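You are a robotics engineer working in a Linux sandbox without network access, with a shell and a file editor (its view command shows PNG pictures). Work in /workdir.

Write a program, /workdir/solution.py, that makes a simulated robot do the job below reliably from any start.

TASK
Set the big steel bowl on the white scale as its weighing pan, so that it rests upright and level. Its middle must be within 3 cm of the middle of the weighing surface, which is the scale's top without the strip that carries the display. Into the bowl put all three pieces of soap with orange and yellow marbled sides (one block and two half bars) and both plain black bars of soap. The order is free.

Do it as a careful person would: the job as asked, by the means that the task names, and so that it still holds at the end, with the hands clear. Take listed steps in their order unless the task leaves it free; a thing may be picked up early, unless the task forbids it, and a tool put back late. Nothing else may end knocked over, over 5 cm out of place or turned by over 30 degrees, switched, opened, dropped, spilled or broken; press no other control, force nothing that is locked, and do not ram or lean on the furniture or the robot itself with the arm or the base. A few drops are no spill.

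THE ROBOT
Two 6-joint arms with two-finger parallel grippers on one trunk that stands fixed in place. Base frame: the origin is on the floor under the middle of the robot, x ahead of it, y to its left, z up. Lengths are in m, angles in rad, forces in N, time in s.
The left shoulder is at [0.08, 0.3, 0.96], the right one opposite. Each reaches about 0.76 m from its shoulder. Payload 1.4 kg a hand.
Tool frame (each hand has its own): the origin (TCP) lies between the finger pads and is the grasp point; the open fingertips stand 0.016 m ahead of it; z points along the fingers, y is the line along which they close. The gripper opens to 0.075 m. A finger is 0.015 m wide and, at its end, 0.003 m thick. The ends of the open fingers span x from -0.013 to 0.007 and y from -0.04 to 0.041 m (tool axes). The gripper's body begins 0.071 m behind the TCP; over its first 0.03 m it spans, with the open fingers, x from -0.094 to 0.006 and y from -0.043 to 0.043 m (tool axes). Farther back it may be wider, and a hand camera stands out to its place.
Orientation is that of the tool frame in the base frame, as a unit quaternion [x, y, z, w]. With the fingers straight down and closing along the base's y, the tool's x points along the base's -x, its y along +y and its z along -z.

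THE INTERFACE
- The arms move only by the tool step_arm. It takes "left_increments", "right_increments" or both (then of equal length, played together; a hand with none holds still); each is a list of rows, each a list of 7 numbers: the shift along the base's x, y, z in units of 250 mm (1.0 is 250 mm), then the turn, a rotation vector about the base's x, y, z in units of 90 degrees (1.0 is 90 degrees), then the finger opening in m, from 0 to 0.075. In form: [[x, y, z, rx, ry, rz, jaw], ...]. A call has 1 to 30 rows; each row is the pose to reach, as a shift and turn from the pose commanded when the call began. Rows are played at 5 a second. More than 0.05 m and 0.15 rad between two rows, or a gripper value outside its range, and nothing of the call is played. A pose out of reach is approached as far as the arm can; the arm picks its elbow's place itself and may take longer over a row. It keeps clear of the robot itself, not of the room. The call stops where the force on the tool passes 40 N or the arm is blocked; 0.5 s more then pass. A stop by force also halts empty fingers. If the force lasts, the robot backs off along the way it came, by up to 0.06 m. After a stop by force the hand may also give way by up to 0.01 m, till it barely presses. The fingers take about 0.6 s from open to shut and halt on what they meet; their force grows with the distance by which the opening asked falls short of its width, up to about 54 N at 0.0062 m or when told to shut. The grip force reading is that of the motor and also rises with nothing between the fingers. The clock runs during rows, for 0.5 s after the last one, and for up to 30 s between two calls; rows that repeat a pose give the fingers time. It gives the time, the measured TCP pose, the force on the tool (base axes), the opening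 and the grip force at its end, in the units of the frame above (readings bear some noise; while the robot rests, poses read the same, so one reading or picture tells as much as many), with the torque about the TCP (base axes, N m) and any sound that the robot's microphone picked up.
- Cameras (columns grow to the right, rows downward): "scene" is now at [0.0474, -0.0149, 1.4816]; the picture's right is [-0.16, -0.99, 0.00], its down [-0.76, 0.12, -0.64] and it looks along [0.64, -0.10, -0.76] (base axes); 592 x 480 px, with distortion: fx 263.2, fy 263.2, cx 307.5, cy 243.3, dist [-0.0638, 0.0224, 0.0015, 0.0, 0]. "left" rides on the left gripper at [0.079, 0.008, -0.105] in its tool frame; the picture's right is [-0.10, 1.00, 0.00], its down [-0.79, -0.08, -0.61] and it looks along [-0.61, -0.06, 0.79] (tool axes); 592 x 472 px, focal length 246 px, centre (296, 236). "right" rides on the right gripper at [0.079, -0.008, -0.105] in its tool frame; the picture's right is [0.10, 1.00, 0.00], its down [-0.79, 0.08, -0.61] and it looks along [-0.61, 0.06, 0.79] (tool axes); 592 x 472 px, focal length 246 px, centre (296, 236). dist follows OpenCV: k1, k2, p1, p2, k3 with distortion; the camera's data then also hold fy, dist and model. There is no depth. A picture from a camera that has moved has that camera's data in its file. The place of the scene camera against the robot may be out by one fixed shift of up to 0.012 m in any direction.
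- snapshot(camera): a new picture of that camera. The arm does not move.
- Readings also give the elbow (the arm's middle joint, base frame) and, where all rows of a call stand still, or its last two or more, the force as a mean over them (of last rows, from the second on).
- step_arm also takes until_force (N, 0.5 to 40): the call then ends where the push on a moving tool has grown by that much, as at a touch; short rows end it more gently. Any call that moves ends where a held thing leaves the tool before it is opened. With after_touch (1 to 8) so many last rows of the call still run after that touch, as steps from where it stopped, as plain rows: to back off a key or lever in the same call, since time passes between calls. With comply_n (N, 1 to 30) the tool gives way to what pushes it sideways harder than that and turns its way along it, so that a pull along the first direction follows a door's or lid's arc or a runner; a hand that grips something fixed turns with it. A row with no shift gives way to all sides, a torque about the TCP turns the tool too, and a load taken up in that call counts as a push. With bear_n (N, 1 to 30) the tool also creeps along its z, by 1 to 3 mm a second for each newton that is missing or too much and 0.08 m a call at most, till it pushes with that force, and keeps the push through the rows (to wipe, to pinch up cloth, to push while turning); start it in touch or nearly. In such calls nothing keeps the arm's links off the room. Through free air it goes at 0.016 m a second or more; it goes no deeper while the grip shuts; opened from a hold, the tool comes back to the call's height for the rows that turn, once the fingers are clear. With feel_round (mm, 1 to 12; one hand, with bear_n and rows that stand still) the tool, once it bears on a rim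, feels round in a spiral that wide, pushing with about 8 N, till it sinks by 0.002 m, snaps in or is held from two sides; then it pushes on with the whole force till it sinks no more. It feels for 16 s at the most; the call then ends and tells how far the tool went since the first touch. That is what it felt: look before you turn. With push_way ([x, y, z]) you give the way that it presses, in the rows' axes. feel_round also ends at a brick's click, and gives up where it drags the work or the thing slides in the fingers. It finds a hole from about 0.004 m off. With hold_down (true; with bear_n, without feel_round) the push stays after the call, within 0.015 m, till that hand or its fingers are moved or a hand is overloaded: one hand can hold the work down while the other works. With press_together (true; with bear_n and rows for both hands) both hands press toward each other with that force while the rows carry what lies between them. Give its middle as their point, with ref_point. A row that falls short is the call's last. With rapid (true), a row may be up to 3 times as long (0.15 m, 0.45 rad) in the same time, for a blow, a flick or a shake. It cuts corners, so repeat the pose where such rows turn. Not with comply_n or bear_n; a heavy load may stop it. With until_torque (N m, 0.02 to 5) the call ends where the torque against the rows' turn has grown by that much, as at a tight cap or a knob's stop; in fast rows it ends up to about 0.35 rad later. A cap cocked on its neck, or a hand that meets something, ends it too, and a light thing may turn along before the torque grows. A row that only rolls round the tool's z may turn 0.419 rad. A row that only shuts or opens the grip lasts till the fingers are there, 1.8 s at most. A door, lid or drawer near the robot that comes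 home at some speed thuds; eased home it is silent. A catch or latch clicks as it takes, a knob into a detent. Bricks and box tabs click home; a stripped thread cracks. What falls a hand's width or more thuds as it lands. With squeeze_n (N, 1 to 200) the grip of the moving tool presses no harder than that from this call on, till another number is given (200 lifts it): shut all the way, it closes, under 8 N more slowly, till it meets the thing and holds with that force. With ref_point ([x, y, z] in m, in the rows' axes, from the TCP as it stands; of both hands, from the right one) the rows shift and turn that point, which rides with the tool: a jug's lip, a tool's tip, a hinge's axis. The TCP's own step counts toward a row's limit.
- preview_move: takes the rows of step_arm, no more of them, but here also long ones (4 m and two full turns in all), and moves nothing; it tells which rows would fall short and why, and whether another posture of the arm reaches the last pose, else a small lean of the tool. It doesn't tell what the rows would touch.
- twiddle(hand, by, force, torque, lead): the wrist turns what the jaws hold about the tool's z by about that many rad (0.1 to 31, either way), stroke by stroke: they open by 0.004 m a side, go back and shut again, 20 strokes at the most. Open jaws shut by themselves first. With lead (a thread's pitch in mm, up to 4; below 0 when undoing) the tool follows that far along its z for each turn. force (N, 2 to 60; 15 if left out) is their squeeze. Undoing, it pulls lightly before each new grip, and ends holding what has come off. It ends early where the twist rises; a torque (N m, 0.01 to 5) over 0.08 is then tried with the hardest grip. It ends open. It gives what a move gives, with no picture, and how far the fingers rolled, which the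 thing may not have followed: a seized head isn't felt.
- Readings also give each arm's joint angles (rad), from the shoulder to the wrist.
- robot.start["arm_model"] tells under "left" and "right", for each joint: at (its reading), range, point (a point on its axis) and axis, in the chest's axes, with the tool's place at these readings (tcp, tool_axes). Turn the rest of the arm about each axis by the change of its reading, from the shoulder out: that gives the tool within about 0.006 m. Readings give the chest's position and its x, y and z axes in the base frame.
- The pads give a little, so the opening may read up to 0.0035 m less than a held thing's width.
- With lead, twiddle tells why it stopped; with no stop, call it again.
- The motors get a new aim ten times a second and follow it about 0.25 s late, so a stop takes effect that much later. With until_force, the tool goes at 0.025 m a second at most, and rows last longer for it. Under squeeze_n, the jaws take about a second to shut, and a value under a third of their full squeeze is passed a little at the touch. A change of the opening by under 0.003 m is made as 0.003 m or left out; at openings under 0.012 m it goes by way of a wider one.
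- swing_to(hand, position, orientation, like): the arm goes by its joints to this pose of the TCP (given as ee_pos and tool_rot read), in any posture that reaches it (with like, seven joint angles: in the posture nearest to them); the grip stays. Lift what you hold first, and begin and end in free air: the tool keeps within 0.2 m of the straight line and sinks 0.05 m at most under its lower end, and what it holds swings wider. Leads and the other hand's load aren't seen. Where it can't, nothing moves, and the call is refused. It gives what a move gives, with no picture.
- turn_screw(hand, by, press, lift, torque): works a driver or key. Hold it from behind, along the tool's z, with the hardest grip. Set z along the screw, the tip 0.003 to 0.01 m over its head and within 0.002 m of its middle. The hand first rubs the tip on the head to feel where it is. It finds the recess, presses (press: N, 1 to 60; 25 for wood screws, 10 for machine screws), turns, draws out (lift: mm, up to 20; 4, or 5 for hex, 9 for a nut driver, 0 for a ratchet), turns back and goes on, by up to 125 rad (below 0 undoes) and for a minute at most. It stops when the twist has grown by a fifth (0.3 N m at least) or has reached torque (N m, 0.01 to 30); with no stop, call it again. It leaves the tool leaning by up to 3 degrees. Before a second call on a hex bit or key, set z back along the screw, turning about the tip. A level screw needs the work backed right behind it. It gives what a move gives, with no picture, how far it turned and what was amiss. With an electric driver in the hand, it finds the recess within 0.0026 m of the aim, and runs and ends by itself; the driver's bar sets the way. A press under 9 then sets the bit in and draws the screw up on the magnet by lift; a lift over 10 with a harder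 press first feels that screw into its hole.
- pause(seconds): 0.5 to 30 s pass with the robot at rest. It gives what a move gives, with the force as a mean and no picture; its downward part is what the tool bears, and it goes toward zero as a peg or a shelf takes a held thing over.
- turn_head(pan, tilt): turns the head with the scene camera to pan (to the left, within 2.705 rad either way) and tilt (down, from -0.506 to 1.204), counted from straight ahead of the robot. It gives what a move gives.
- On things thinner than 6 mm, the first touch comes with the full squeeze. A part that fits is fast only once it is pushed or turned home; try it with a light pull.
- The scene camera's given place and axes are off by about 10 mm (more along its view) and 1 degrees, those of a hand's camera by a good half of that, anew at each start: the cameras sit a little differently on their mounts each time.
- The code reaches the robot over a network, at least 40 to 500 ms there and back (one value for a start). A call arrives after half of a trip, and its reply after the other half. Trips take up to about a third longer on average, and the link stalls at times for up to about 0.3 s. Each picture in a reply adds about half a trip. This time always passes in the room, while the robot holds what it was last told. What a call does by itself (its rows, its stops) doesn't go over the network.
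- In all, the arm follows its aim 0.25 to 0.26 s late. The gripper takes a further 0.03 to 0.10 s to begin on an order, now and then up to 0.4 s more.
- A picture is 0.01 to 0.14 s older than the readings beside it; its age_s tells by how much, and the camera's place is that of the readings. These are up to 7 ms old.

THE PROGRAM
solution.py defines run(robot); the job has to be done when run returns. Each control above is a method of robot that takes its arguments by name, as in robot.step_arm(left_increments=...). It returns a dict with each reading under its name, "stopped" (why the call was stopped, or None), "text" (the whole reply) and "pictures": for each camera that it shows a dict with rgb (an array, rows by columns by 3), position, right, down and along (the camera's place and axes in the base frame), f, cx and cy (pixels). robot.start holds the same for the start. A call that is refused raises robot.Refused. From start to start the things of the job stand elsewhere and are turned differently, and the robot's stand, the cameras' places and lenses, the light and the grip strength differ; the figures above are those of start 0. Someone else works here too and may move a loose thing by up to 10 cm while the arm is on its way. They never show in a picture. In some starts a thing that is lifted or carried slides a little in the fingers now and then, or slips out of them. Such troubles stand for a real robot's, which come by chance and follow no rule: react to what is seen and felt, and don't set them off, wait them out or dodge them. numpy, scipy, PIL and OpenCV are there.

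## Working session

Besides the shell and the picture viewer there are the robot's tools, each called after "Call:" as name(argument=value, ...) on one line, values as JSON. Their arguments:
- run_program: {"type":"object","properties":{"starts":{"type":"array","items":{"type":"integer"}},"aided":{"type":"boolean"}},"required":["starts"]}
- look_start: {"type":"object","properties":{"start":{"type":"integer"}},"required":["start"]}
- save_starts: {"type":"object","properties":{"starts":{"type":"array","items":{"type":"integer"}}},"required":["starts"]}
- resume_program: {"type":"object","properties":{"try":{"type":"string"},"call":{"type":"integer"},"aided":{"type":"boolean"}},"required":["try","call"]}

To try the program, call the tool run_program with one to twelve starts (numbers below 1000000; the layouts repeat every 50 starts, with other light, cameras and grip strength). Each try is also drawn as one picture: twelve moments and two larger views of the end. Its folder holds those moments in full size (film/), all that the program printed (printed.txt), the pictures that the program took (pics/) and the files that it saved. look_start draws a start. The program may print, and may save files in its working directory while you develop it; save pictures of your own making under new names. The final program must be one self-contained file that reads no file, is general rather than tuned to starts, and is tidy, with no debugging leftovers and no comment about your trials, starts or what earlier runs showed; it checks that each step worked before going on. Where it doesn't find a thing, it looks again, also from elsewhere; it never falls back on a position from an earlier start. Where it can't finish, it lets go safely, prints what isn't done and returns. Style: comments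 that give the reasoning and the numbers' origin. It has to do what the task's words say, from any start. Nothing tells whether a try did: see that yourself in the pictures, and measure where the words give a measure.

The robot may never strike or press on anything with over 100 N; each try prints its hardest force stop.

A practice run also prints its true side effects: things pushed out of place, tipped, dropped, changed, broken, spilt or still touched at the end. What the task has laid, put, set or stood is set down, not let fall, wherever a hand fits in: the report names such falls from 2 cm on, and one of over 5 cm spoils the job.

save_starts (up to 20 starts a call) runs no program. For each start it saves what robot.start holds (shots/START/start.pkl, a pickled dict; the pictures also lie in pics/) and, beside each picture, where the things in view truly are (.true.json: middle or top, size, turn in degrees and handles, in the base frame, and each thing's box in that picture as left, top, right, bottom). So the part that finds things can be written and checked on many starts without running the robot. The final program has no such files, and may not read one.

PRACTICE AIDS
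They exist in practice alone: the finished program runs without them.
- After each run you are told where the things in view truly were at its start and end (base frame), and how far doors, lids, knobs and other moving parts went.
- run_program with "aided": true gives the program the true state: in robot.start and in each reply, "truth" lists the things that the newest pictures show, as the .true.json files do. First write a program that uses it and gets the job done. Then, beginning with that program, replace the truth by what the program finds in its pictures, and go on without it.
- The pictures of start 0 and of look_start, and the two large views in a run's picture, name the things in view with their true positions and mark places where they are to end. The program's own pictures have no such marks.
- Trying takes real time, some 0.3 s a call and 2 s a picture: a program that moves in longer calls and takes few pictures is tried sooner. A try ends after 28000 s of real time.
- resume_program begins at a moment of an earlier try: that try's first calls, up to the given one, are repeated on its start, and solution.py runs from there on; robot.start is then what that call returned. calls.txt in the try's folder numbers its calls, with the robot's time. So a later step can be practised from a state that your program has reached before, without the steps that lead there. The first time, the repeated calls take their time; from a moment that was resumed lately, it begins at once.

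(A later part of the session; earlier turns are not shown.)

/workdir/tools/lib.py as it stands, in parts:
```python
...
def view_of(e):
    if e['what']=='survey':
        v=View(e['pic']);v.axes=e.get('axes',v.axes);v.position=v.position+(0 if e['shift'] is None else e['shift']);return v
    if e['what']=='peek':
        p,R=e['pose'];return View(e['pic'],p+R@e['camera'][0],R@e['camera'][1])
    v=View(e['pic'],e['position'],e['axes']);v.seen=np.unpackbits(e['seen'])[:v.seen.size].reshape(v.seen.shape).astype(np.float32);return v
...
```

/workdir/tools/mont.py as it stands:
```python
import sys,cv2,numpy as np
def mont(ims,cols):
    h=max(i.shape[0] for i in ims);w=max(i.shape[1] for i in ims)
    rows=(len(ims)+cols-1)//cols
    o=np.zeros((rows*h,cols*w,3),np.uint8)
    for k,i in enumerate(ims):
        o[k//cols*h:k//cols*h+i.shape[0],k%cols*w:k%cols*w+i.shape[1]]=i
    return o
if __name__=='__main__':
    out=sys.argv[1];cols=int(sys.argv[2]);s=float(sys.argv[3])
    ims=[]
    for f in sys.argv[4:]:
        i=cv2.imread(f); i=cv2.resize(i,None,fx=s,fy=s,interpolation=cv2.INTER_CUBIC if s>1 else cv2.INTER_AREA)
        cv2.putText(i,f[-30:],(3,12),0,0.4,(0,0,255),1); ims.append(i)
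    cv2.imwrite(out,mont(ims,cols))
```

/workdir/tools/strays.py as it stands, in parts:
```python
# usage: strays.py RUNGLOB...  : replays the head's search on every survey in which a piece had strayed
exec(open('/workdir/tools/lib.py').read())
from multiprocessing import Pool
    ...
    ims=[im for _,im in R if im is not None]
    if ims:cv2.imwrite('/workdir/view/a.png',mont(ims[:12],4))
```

Call:
run_program(starts=[200,201,202,203,204,205,206,207,208,209])

```text
start 200: the program ran to its end; ended at 530 s after 299 calls; force stops 0; side effects: none; picture: runs/044_start200/film.png
truly, at the start (base frame, m): steel mixing bowl middle [0.596, -0.368, 0.922], turned 3.0 degrees; kitchen scale pan top [0.612, -0.08, 0.878], turned 90.0 degrees; marbled soap half bar middle [0.546, 0.21, 0.916], turned -90.0 degrees; marbled soap half bar middle [0.545, 0.209, 0.879], turned -90.0 degrees; marbled soap bar middle [0.539, 0.356, 0.904], turned 81.0 degrees; tar soap bar middle [0.59, 0.067, 0.9], turned -90.0 degrees; tar soap bar middle [0.586, 0.061, 0.873], turned -90.0 degrees; clay soap bar middle [0.608, 0.364, 0.893], turned -90.0 degrees; plain soap bar middle [0.627, 0.241, 0.873], turned -90.0 degrees; plain soap bar middle [0.627, 0.24, 0.9], turned -90.0 degrees; clay soap bar middle [0.63, 0.364, 0.893], turned -90.0 degrees; plain soap bar middle [0.629, 0.223, 0.929], turned -90.0 degrees; rose soap bar middle [0.652, 0.365, 0.893], turned -90.0 degrees; rose soap bar middle [0.672, 0.364, 0.892], turned -90.0 degrees; sage soap bar middle [0.695, 0.26, 0.893], turned -90.0 degrees; rose soap bar middle [0.695, 0.364, 0.892], turned -90.0 degrees
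truly, at the end (base frame, m): steel mixing bowl middle [0.591, -0.083, 0.94], turned 10.0 degrees; marbled soap half bar middle [0.558, -0.081, 0.93], turned 16.0 degrees; marbled soap half bar middle [0.578, -0.051, 0.928], turned 171.0 degrees; marbled soap bar middle [0.592, -0.077, 0.898], turned -13.0 degrees; tar soap bar middle [0.583, -0.128, 0.93], turned -11.0 degrees; tar soap bar middle [0.562, -0.142, 0.949], turned -22.0 degrees; clay soap bar middle [0.608, 0.364, 0.893], turned -90.0 degrees; clay soap bar middle [0.63, 0.364, 0.893], turned -90.0 degrees
truly, parts that move: press lever turns from 0 (shut) to 90 (open) degrees: -0 at the start, -0 to -0 on the way, -0 at the end; press ram slides from 0 (shut) to 38 (open) mm: -0 at the start, -0 to -0 on the way, -0 at the end; kitchen scale tare button slides from 0 (shut) to 2 (open) mm: -0 at the start, -0 to -0 on the way, -0 at the end
Looking again, because the marbled block is not where it was seen.
The bowl stands on the scale with all five pieces of soap in it.

start 201: the program ran to its end; ended at 461 s after 265 calls; force stops 0; side effects: none; picture: runs/044_start201/film.png
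truly, at the start (base frame, m): steel mixing bowl middle [0.571, -0.366, 0.922], turned 92.0 degrees; kitchen scale pan top [0.562, -0.13, 0.878], turned 90.0 degrees; marbled soap half bar middle [0.496, 0.16, 0.916], turned -90.0 degrees; marbled soap half bar middle [0.495, 0.159, 0.879], turned -90.0 degrees; marbled soap bar middle [0.489, 0.312, 0.904], turned -71.0 degrees; tar soap bar middle [0.54, 0.017, 0.9], turned -90.0 degrees; tar soap bar middle [0.536, 0.011, 0.873], turned -90.0 degrees; clay soap bar middle [0.558, 0.314, 0.893], turned -90.0 degrees; clay soap bar middle [0.58, 0.314, 0.893], turned -90.0 degrees; plain soap bar middle [0.577, 0.191, 0.873], turned -90.0 degrees; plain soap bar middle [0.577, 0.19, 0.9], turned -90.0 degrees; rose soap bar middle [0.602, 0.315, 0.893], turned -90.0 degrees; plain soap bar middle [0.579, 0.173, 0.929], turned -90.0 degrees; rose soap bar middle [0.622, 0.314, 0.892], turned -90.0 degrees; kitchen scale middle [0.58, -0.13, 0.869], turned 90.0 degrees; rose soap bar middle [0.645, 0.314, 0.892], turned -90.0 degrees
truly, at the end (base frame, m): steel mixing bowl middle [0.55, -0.123, 0.94], turned 100.0 degrees; marbled soap half bar middle [0.53, -0.15, 0.907], turned 154.0 degrees; marbled soap half bar middle [0.567, -0.101, 0.906], turned 156.0 degrees; marbled soap bar middle [0.548, -0.12, 0.902], turned 46.0 degrees; tar soap bar middle [0.548, -0.123, 0.943], turned -33.0 degrees; tar soap bar middle [0.56, -0.102, 0.967], turned -26.0 degrees; clay soap bar middle [0.558, 0.314, 0.893], turned -90.0 degrees; clay soap bar middle [0.58, 0.314, 0.893], turned -90.0 degrees; rose soap bar middle [0.602, 0.315, 0.893], turned -90.0 degrees; rose soap bar middle [0.622, 0.314, 0.892], turned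 -90.0 degrees
truly, parts that move: kitchen scale tare button slides from 0 (shut) to 2 (open) mm: -0 at the start, -0 to -0 on the way, -0 at the end; press ram slides from 0 (shut) to 38 (open) mm: -0 at the start, -0 to -0 on the way, -0 at the end; press lever turns from 0 (shut) to 90 (open) degrees: -0 at the start, -0 to -0 on the way, -0 at the end
Looking again, because the bowl is not where it was seen.
The bowl stands on the scale with all five pieces of soap in it.

start 202: the program ran to its end; ended at 452 s after 253 calls; force stops 0; side effects: none; picture: runs/044_start202/film.png
truly, at the start (base frame, m): steel mixing bowl middle [0.64, -0.31, 0.922], turned -90.0 degrees; kitchen scale pan top [0.612, -0.08, 0.878], turned 90.0 degrees; marbled soap half bar middle [0.546, 0.21, 0.916], turned -90.0 degrees; marbled soap half bar middle [0.545, 0.209, 0.879], turned -90.0 degrees; marbled soap bar middle [0.528, 0.323, 0.904], turned -43.0 degrees; tar soap bar middle [0.59, 0.067, 0.9], turned -90.0 degrees; tar soap bar middle [0.586, 0.061, 0.873], turned -90.0 degrees; clay soap bar middle [0.608, 0.364, 0.893], turned -90.0 degrees; plain soap bar middle [0.627, 0.241, 0.873], turned -90.0 degrees; plain soap bar middle [0.627, 0.24, 0.9], turned -90.0 degrees; clay soap bar middle [0.63, 0.364, 0.893], turned -90.0 degrees; plain soap bar middle [0.629, 0.223, 0.929], turned -90.0 degrees; rose soap bar middle [0.652, 0.365, 0.893], turned -90.0 degrees; rose soap bar middle [0.672, 0.364, 0.892], turned -90.0 degrees; sage soap bar middle [0.695, 0.26, 0.893], turned -90.0 degrees; rose soap bar middle [0.695, 0.364, 0.892], turned -90.0 degrees
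truly, at the end (base frame, m): steel mixing bowl middle [0.603, -0.069, 0.94], turned -87.0 degrees; marbled soap half bar middle [0.615, -0.05, 0.901], turned 165.0 degrees; marbled soap half bar middle [0.601, -0.128, 0.929], turned -162.0 degrees; marbled soap bar middle [0.597, -0.073, 0.902], turned 56.0 degrees; tar soap bar middle [0.61, -0.048, 0.937], turned -43.0 degrees; tar soap bar middle [0.593, -0.051, 0.967], turned -34.0 degrees; clay soap bar middle [0.608, 0.364, 0.893], turned -90.0 degrees; clay soap bar middle [0.63, 0.364, 0.893], turned -90.0 degrees
truly, parts that move: kitchen scale tare button slides from 0 (shut) to 2 (open) mm: -0 at the start, -0 to -0 on the way, -0 at the end; press lever turns from 0 (shut) to 90 (open) degrees: -0 at the start, -0 to -0 on the way, -0 at the end; press ram slides from 0 (shut) to 38 (open) mm: -0 at the start, -0 to -0 on the way, -0 at the end
The bowl stands on the scale with all five pieces of soap in it.

start 203: the program ran to its end; ended at 482 s after 242 calls; force stops 0; side effects: none; picture: runs/044_start203/film.png
truly, at the start (base frame, m): steel mixing bowl middle [0.517, -0.355, 0.922], turned -8.0 degrees; kitchen scale pan top [0.512, -0.08, 0.878], turned 90.0 degrees; marbled soap half bar middle [0.446, 0.21, 0.916], turned -90.0 degrees; marbled soap half bar middle [0.445, 0.209, 0.879], turned -90.0 degrees; marbled soap bar middle [0.426, 0.316, 0.904], turned -158.0 degrees; tar soap bar middle [0.49, 0.067, 0.9], turned -90.0 degrees; tar soap bar middle [0.486, 0.061, 0.873], turned -90.0 degrees; clay soap bar middle [0.508, 0.364, 0.893], turned -90.0 degrees; plain soap bar middle [0.527, 0.241, 0.873], turned -90.0 degrees; plain soap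 bar middle [0.527, 0.24, 0.9], turned -90.0 degrees; clay soap bar middle [0.53, 0.364, 0.893], turned -90.0 degrees; plain soap bar middle [0.529, 0.223, 0.929], turned -90.0 degrees; rose soap bar middle [0.552, 0.365, 0.893], turned -90.0 degrees; rose soap bar middle [0.572, 0.364, 0.892], turned -90.0 degrees; sage soap bar middle [0.595, 0.26, 0.893], turned -90.0 degrees; rose soap bar middle [0.595, 0.364, 0.892], turned -90.0 degrees
truly, at the end (base frame, m): steel mixing bowl middle [0.515, -0.068, 0.94], turned -9.0 degrees; marbled soap half bar middle [0.529, -0.048, 0.903], turned 158.0 degrees; marbled soap half bar middle [0.49, -0.094, 0.911], turned 157.0 degrees; marbled soap bar middle [0.508, -0.067, 0.902], turned 49.0 degrees; tar soap bar middle [0.506, -0.065, 0.942], turned -42.0 degrees; tar soap bar middle [0.547, -0.035, 0.932], turned -40.0 degrees; clay soap bar middle [0.508, 0.364, 0.893], turned -90.0 degrees; clay soap bar middle [0.53, 0.364, 0.893], turned -90.0 degrees; rose soap bar middle [0.552, 0.365, 0.893], turned -90.0 degrees; rose soap bar middle [0.572, 0.364, 0.892], turned -90.0 degrees; rose soap bar middle [0.595, 0.364, 0.892], turned -90.0 degrees; plain soap bar middle [0.529, 0.226, 0.929], turned -91.0 degrees; plain soap bar middle [0.527, 0.241, 0.9], turned -90.0 degrees; rose soap bar middle [0.621, 0.365, 0.893], turned -90.0 degrees; plain soap bar middle [0.527, 0.242, 0.873], turned -90.0 degrees
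truly, parts that move: press lever turns from 0 (shut) to 90 (open) degrees: -0 at the start, -0 to -0 on the way, -0 at the end; press ram slides from 0 (shut) to 38 (open) mm: -0 at the start, -0 to -0 on the way, -0 at the end; kitchen scale tare button slides from 0 (shut) to 2 (open) mm: -0 at the start, -0 to -0 on the way, -0 at the end
The bowl stands on the scale with all five pieces of soap in it.

start 204: the program ran to its end; ended at 445 s after 272 calls; force stops 0; side effects: none; picture: runs/044_start204/film.png
truly, at the start (base frame, m): steel mixing bowl middle [0.54, -0.31, 0.922], turned -90.0 degrees; kitchen scale pan top [0.512, -0.08, 0.878], turned 90.0 degrees; marbled soap half bar middle [0.446, 0.21, 0.916], turned -90.0 degrees; marbled soap half bar middle [0.445, 0.209, 0.879], turned -90.0 degrees; marbled soap bar middle [0.437, 0.439, 0.904], turned -118.0 degrees; tar soap bar middle [0.49, 0.067, 0.9], turned -90.0 degrees; tar soap bar middle [0.486, 0.061, 0.873], turned -90.0 degrees; clay soap bar middle [0.508, 0.364, 0.893], turned -90.0 degrees; plain soap bar middle [0.527, 0.241, 0.873], turned -90.0 degrees; plain soap bar middle [0.527, 0.24, 0.9], turned -90.0 degrees; clay soap bar middle [0.53, 0.364, 0.893], turned -90.0 degrees; plain soap bar middle [0.529, 0.223, 0.929], turned -90.0 degrees; rose soap bar middle [0.552, 0.365, 0.893], turned -90.0 degrees; rose soap bar middle [0.572, 0.364, 0.892], turned -90.0 degrees; sage soap bar middle [0.595, 0.26, 0.893], turned -90.0 degrees; rose soap bar middle [0.595, 0.364, 0.892], turned -90.0 degrees
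truly, at the end (base frame, m): steel mixing bowl middle [0.513, -0.068, 0.94], turned -80.0 degrees; kitchen scale pan top [0.512, -0.08, 0.878], turned 90.0 degrees; marbled soap half bar middle [0.529, -0.033, 0.903], turned 168.0 degrees; marbled soap half bar middle [0.49, -0.097, 0.911], turned 173.0 degrees; marbled soap bar middle [0.512, -0.071, 0.901], turned -116.0 degrees; tar soap bar middle [0.495, -0.074, 0.943], turned -25.0 degrees; tar soap bar middle [0.552, -0.031, 0.937], turned -37.0 degrees; clay soap bar middle [0.508, 0.364, 0.893], turned -90.0 degrees; clay soap bar middle [0.53, 0.364, 0.893], turned -90.0 degrees; rose soap bar middle [0.552, 0.365, 0.893], turned -90.0 degrees; rose soap bar middle [0.572, 0.364, 0.892], turned -90.0 degrees; rose soap bar middle [0.595, 0.364, 0.892], turned -90.0 degrees; plain soap bar middle [0.529, 0.223, 0.929], turned -90.0 degrees; plain soap bar middle [0.527, 0.24, 0.9], turned -90.0 degrees; plain soap bar middle [0.527, 0.241, 0.873], turned -90.0 degrees; rose soap bar middle [0.621, 0.365, 0.893], turned -90.0 degrees
truly, parts that move: kitchen scale tare button slides from 0 (shut) to 2 (open) mm: -0 at the start, -0 to -0 on the way, -0 at the end; press lever turns from 0 (shut) to 90 (open) degrees: -0 at the start, -0 to -0 on the way, -0 at the end; press ram slides from 0 (shut) to 38 (open) mm: -0 at the start, -0 to -0 on the way, -0 at the end
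Looking again, because the bowl is not where it was seen.
The bowl stands on the scale with all five pieces of soap in it.

start 205: the program ran to its end; ended at 577 s after 286 calls; force stops 0; side effects: none; picture: runs/044_start205/film.png
truly, at the start (base frame, m): steel mixing bowl middle [0.54, -0.31, 0.922], turned -90.0 degrees; kitchen scale pan top [0.512, -0.08, 0.878], turned 90.0 degrees; marbled soap half bar middle [0.446, 0.21, 0.916], turned -90.0 degrees; marbled soap half bar middle [0.445, 0.209, 0.879], turned -90.0 degrees; marbled soap bar middle [0.453, 0.327, 0.904], turned 93.0 degrees; tar soap bar middle [0.49, 0.067, 0.9], turned -90.0 degrees; tar soap bar middle [0.486, 0.061, 0.873], turned -90.0 degrees; clay soap bar middle [0.508, 0.364, 0.893], turned -90.0 degrees; plain soap bar middle [0.527, 0.241, 0.873], turned -90.0 degrees; plain soap bar middle [0.527, 0.24, 0.9], turned -90.0 degrees; clay soap bar middle [0.53, 0.364, 0.893], turned -90.0 degrees; plain soap bar middle [0.529, 0.223, 0.929], turned -90.0 degrees; rose soap bar middle [0.552, 0.365, 0.893], turned -90.0 degrees; rose soap bar middle [0.572, 0.364, 0.892], turned -90.0 degrees; sage soap bar middle [0.595, 0.26, 0.893], turned -90.0 degrees; rose soap bar middle [0.595, 0.364, 0.892], turned -90.0 degrees
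truly, at the end (base frame, m): steel mixing bowl middle [0.518, -0.08, 0.94], turned -93.0 degrees; marbled soap half bar middle [0.5, -0.099, 0.903], turned 153.0 degrees; marbled soap half bar middle [0.544, -0.041, 0.915], turned 115.0 degrees; marbled soap bar middle [0.521, -0.072, 0.901], turned -135.0 degrees; tar soap bar middle [0.509, -0.07, 0.933], turned -34.0 degrees; tar soap bar middle [0.524, -0.053, 0.962], turned -55.0 degrees; clay soap bar middle [0.508, 0.364, 0.893], turned -90.0 degrees; clay soap bar middle [0.53, 0.364, 0.893], turned -90.0 degrees; rose soap bar middle [0.552, 0.365, 0.893], turned -90.0 degrees; rose soap bar middle [0.572, 0.364, 0.892], turned -90.0 degrees; rose soap bar middle [0.595, 0.364, 0.892], turned -90.0 degrees; plain soap bar middle [0.529, 0.223, 0.929], turned -90.0 degrees; plain soap bar middle [0.527, 0.24, 0.9], turned -90.0 degrees; plain soap bar middle [0.527, 0.241, 0.873], turned -90.0 degrees; rose soap bar middle [0.621, 0.365, 0.893], turned -90.0 degrees; oat soap bar middle [0.647, 0.365, 0.893], turned -90.0 degrees
truly, parts that move: kitchen scale tare button slides from 0 (shut) to 2 (open) mm: -0 at the start, -0 to -0 on the way, -0 at the end; press ram slides from 0 (shut) to 38 (open) mm: -0 at the start, -0 to -0 on the way, -0 at the end; press lever turns from 0 (shut) to 90 (open) degrees: -0 at the start, -0 to -0 on the way, -0 at the end
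Looking again, because the load slipped out of the fingers.
The bowl stands on the scale with all five pieces of soap in it.

start 206: the program ran to its end; ended at 437 s after 271 calls; force stops 0; side effects: none; picture: runs/044_start206/film.png
truly, at the start (base frame, m): steel mixing bowl middle [0.575, -0.256, 0.922], turned 0.0 degrees; kitchen scale pan top [0.562, 0.02, 0.878], turned 90.0 degrees; marbled soap half bar middle [0.496, 0.31, 0.916], turned -90.0 degrees; marbled soap half bar middle [0.495, 0.309, 0.879], turned -90.0 degrees; marbled soap bar middle [0.494, 0.442, 0.904], turned 173.0 degrees; tar soap bar middle [0.54, 0.167, 0.9], turned -90.0 degrees; tar soap bar middle [0.536, 0.161, 0.873], turned -90.0 degrees; plain soap bar middle [0.577, 0.34, 0.9], turned -90.0 degrees; plain soap bar middle [0.577, 0.341, 0.873], turned -90.0 degrees; plain soap bar middle [0.579, 0.323, 0.929], turned -90.0 degrees; soap crumb middle [0.57, 0.225, 0.861], turned -82.0 degrees; clay soap bar middle [0.558, 0.464, 0.893], turned -90.0 degrees; charcoal soap bar middle [0.629, 0.249, 0.893], turned -90.0 degrees; clay soap bar middle [0.58, 0.464, 0.893], turned -90.0 degrees; sage soap bar middle [0.645, 0.36, 0.893], turned -90.0 degrees; rose soap bar middle [0.602, 0.465, 0.893], turned -90.0 degrees
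truly, at the end (base frame, m): steel mixing bowl middle [0.555, 0.025, 0.94], turned 1.0 degrees; marbled soap half bar middle [0.567, 0.051, 0.906], turned 170.0 degrees; marbled soap half bar middle [0.54, -0.002, 0.908], turned 168.0 degrees; marbled soap bar middle [0.55, 0.029, 0.902], turned 60.0 degrees; tar soap bar middle [0.543, 0.027, 0.941], turned -20.0 degrees; tar soap bar middle [0.551, 0.043, 0.967], turned -25.0 degrees; clay soap bar middle [0.558, 0.464, 0.893], turned -90.0 degrees; clay soap bar middle [0.58, 0.464, 0.893], turned -90.0 degrees; plain soap bar middle [0.579, 0.323, 0.929], turned -90.0 degrees; rose soap bar middle [0.602, 0.465, 0.893], turned -90.0 degrees; plain soap bar middle [0.577, 0.34, 0.9], turned -90.0 degrees; rose soap bar middle [0.622, 0.464, 0.892], turned -90.0 degrees; plain soap bar middle [0.577, 0.341, 0.873], turned -90.0 degrees; rose soap bar middle [0.645, 0.464, 0.892], turned -90.0 degrees
truly, parts that move: press lever turns from 0 (shut) to 90 (open) degrees: -0 at the start, -0 to -0 on the way, -0 at the end; press ram slides from 0 (shut) to 38 (open) mm: -0 at the start, -0 to -0 on the way, -0 at the end; kitchen scale tare button slides from 0 (shut) to 2 (open) mm: -0 at the start, -0 to -0 on the way, -0 at the end
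The bowl stands on the scale with all five pieces of soap in it.

start 207: the program ran to its end; ended at 467 s after 251 calls; force stops 0; side effects: none; picture: runs/044_start207/film.png
truly, at the start (base frame, m): steel mixing bowl middle [0.534, -0.269, 0.922], turned -89.0 degrees; kitchen scale pan top [0.512, -0.03, 0.878], turned 90.0 degrees; marbled soap half bar middle [0.446, 0.26, 0.916], turned -90.0 degrees; marbled soap half bar middle [0.445, 0.259, 0.879], turned -90.0 degrees; marbled soap bar middle [0.426, 0.399, 0.904], turned -121.0 degrees; tar soap bar middle [0.49, 0.117, 0.9], turned -90.0 degrees; tar soap bar middle [0.486, 0.111, 0.873], turned -90.0 degrees; plain soap bar middle [0.527, 0.291, 0.873], turned -90.0 degrees; plain soap bar middle [0.527, 0.29, 0.9], turned -90.0 degrees; plain soap bar middle [0.529, 0.273, 0.929], turned -90.0 degrees; clay soap bar middle [0.508, 0.414, 0.893], turned -90.0 degrees; clay soap bar middle [0.53, 0.414, 0.893], turned -90.0 degrees; rose soap bar middle [0.552, 0.415, 0.893], turned -90.0 degrees; rose soap bar middle [0.572, 0.414, 0.892], turned -90.0 degrees; sage soap bar middle [0.595, 0.31, 0.893], turned -90.0 degrees; charcoal soap bar middle [0.579, 0.199, 0.893], turned -90.0 degrees
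truly, at the end (base frame, m): steel mixing bowl middle [0.514, -0.021, 0.94], turned -89.0 degrees; marbled soap half bar middle [0.528, 0.018, 0.906], turned -178.0 degrees; marbled soap half bar middle [0.488, -0.057, 0.917], turned -173.0 degrees; marbled soap bar middle [0.508, -0.021, 0.901], turned -101.0 degrees; tar soap bar middle [0.513, -0.011, 0.931], turned -20.0 degrees; tar soap bar middle [0.521, 0.0, 0.958], turned -41.0 degrees; clay soap bar middle [0.508, 0.414, 0.893], turned -90.0 degrees; clay soap bar middle [0.53, 0.414, 0.893], turned -90.0 degrees; rose soap bar middle [0.552, 0.415, 0.893], turned -90.0 degrees; rose soap bar middle [0.572, 0.414, 0.892], turned -90.0 degrees; plain soap bar middle [0.529, 0.273, 0.929], turned -90.0 degrees; plain soap bar middle [0.527, 0.29, 0.9], turned -90.0 degrees; rose soap bar middle [0.595, 0.414, 0.892], turned -90.0 degrees; plain soap bar middle [0.527, 0.291, 0.873], turned -90.0 degrees; rose soap bar middle [0.621, 0.415, 0.893], turned -90.0 degrees; sage soap bar middle [0.595, 0.31, 0.893], turned -90.0 degrees
truly, parts that move: press lever turns from 0 (shut) to 90 (open) degrees: -0 at the start, -0 to -0 on the way, -0 at the end; press ram slides from 0 (shut) to 38 (open) mm: -0 at the start, -0 to -0 on the way, -0 at the end; kitchen scale tare button slides from 0 (shut) to 2 (open) mm: -0 at the start, -0 to -0 on the way, -0 at the end
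Looking again, because the bowl is not where it was seen.
The bowl stands on the scale with all five pieces of soap in it.

start 208: the program ran to its end; ended at 524 s after 268 calls; force stops 0; side effects: none; picture: runs/044_start208/film.png
truly, at the start (base frame, m): steel mixing bowl middle [0.547, -0.433, 0.922], turned 89.0 degrees; kitchen scale pan top [0.512, -0.08, 0.878], turned 90.0 degrees; marbled soap half bar middle [0.446, 0.21, 0.916], turned -90.0 degrees; marbled soap half bar middle [0.445, 0.209, 0.879], turned -90.0 degrees; marbled soap bar middle [0.424, 0.32, 0.904], turned -151.0 degrees; tar soap bar middle [0.49, 0.067, 0.9], turned -90.0 degrees; tar soap bar middle [0.486, 0.061, 0.873], turned -90.0 degrees; clay soap bar middle [0.508, 0.364, 0.893], turned -90.0 degrees; plain soap bar middle [0.527, 0.241, 0.873], turned -90.0 degrees; plain soap bar middle [0.527, 0.24, 0.9], turned -90.0 degrees; clay soap bar middle [0.53, 0.364, 0.893], turned -90.0 degrees; plain soap bar middle [0.529, 0.223, 0.929], turned -90.0 degrees; rose soap bar middle [0.552, 0.365, 0.893], turned -90.0 degrees; rose soap bar middle [0.572, 0.364, 0.892], turned -90.0 degrees; sage soap bar middle [0.595, 0.26, 0.893], turned -90.0 degrees; rose soap bar middle [0.595, 0.364, 0.892], turned -90.0 degrees
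truly, at the end (base frame, m): steel mixing bowl middle [0.524, -0.069, 0.94], turned 85.0 degrees; marbled soap half bar middle [0.551, -0.044, 0.909], turned 154.0 degrees; marbled soap half bar middle [0.498, -0.104, 0.915], turned 155.0 degrees; marbled soap bar middle [0.516, -0.069, 0.901], turned -131.0 degrees; tar soap bar middle [0.519, -0.064, 0.94], turned -43.0 degrees; tar soap bar middle [0.52, -0.054, 0.966], turned -42.0 degrees; clay soap bar middle [0.508, 0.364, 0.893], turned -90.0 degrees; clay soap bar middle [0.53, 0.364, 0.893], turned -90.0 degrees; rose soap bar middle [0.552, 0.365, 0.893], turned -90.0 degrees; rose soap bar middle [0.572, 0.364, 0.892], turned -90.0 degrees; rose soap bar middle [0.595, 0.364, 0.892], turned -90.0 degrees; plain soap bar middle [0.529, 0.226, 0.929], turned -91.0 degrees; plain soap bar middle [0.527, 0.241, 0.9], turned -90.0 degrees; rose soap bar middle [0.621, 0.365, 0.893], turned -90.0 degrees; plain soap bar middle [0.527, 0.242, 0.873], turned -90.0 degrees
truly, parts that move: press lever turns from 0 (shut) to 90 (open) degrees: -0 at the start, -0 to -0 on the way, -0 at the end; press ram slides from 0 (shut) to 38 (open) mm: -0 at the start, -0 to -0 on the way, -0 at the end; kitchen scale tare button slides from 0 (shut) to 2 (open) mm: -0 at the start, -0 to -0 on the way, -0 at the end
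Looking again, because the marbled half bar is not where it was seen.
The bowl stands on the scale with all five pieces of soap in it.

start 209: the program ran to its end; ended at 555 s after 276 calls; force stops 0; side effects: none; picture: runs/044_start209/film.png
truly, at the start (base frame, m): steel mixing bowl middle [0.583, -0.382, 0.922], turned 92.0 degrees; kitchen scale pan top [0.562, -0.08, 0.878], turned 90.0 degrees; marbled soap half bar middle [0.496, 0.21, 0.916], turned -90.0 degrees; marbled soap half bar middle [0.495, 0.209, 0.879], turned -90.0 degrees; marbled soap bar middle [0.499, 0.312, 0.904], turned 40.0 degrees; tar soap bar middle [0.54, 0.067, 0.9], turned -90.0 degrees; tar soap bar middle [0.536, 0.061, 0.873], turned -90.0 degrees; clay soap bar middle [0.558, 0.364, 0.893], turned -90.0 degrees; plain soap bar middle [0.577, 0.241, 0.873], turned -90.0 degrees; plain soap bar middle [0.577, 0.24, 0.9], turned -90.0 degrees; clay soap bar middle [0.58, 0.364, 0.893], turned -90.0 degrees; plain soap bar middle [0.579, 0.223, 0.929], turned -90.0 degrees; rose soap bar middle [0.602, 0.365, 0.893], turned -90.0 degrees; rose soap bar middle [0.622, 0.364, 0.892], turned -90.0 degrees; sage soap bar middle [0.645, 0.26, 0.893], turned -90.0 degrees; rose soap bar middle [0.645, 0.364, 0.892], turned -90.0 degrees
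truly, at the end (base frame, m): steel mixing bowl middle [0.563, -0.07, 0.94], turned 93.0 degrees; marbled soap half bar middle [0.541, -0.091, 0.906], turned 155.0 degrees; marbled soap half bar middle [0.581, -0.04, 0.91], turned 158.0 degrees; marbled soap bar middle [0.563, -0.069, 0.898], turned 48.0 degrees; tar soap bar middle [0.562, -0.064, 0.941], turned -25.0 degrees; tar soap bar middle [0.552, -0.051, 0.972], turned -29.0 degrees; clay soap bar middle [0.558, 0.364, 0.893], turned -90.0 degrees; clay soap bar middle [0.58, 0.364, 0.893], turned -90.0 degrees; rose soap bar middle [0.602, 0.365, 0.893], turned -90.0 degrees; rose soap bar middle [0.622, 0.364, 0.892], turned -90.0 degrees
truly, parts that move: press lever turns from 0 (shut) to 90 (open) degrees: -0 at the start, -0 to -0 on the way, -0 at the end; press ram slides from 0 (shut) to 38 (open) mm: -0 at the start, -0 to -0 on the way, -0 at the end; kitchen scale tare button slides from 0 (shut) to 2 (open) mm: -0 at the start, -0 to -0 on the way, -0 at the end
The bowl stands on the scale with all five pieces of soap in it.
```

```bash
cd /workdir && cat > /tmp/q.py <<'EOF'
exec(open('/workdir/tools/lib.py').read())
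pans={200:(.612,-.08),201:(.562,-.13),202:(.612,-.08),203:(.512,-.08),204:(.512,-.08),205:(.512,-.08),206:(.562,.02),207:(.512,-.03),208:(.512,-.08),209:(.562,-.08)}
def cr(f,n,txt):
    j=json.load(open(f[:-3]+'json'));im=cv2.imread(f)
    A=np.array([j[k] for k in('right','down','along')]);l=A@(np.array([*pans[n],.9])+[0,.13,0]-j['position']);u,v=(l[:2]/l[2]*j['f']+[j['cx'],j['cy']]).astype(int)
    c=cv2.resize(im[v-50:v+45,u-110:u+90],None,fx=2,fy=2,interpolation=cv2.INTER_CUBIC);cv2.putText(c,txt,(3,16),0,.55,(0,0,255),2);return c
ims=[cr(sorted(glob.glob(f'runs/044_start{n}/pics/*_scene.png'))[-1],n,str(n)) for n in pans]
cv2.imwrite('view/a.png',mont(ims,3))
fs=sorted(glob.glob('runs/044_start205/pics/*_scene.png'))[1:]
cv2.imwrite('view/b.png',mont([cr(f,205,f.split('/')[-1][:3]) for f in fs],3))
EOF
python /tmp/q.py; cmp solution.py /tmp/final_v2.py && echo same
```

```text
same
```

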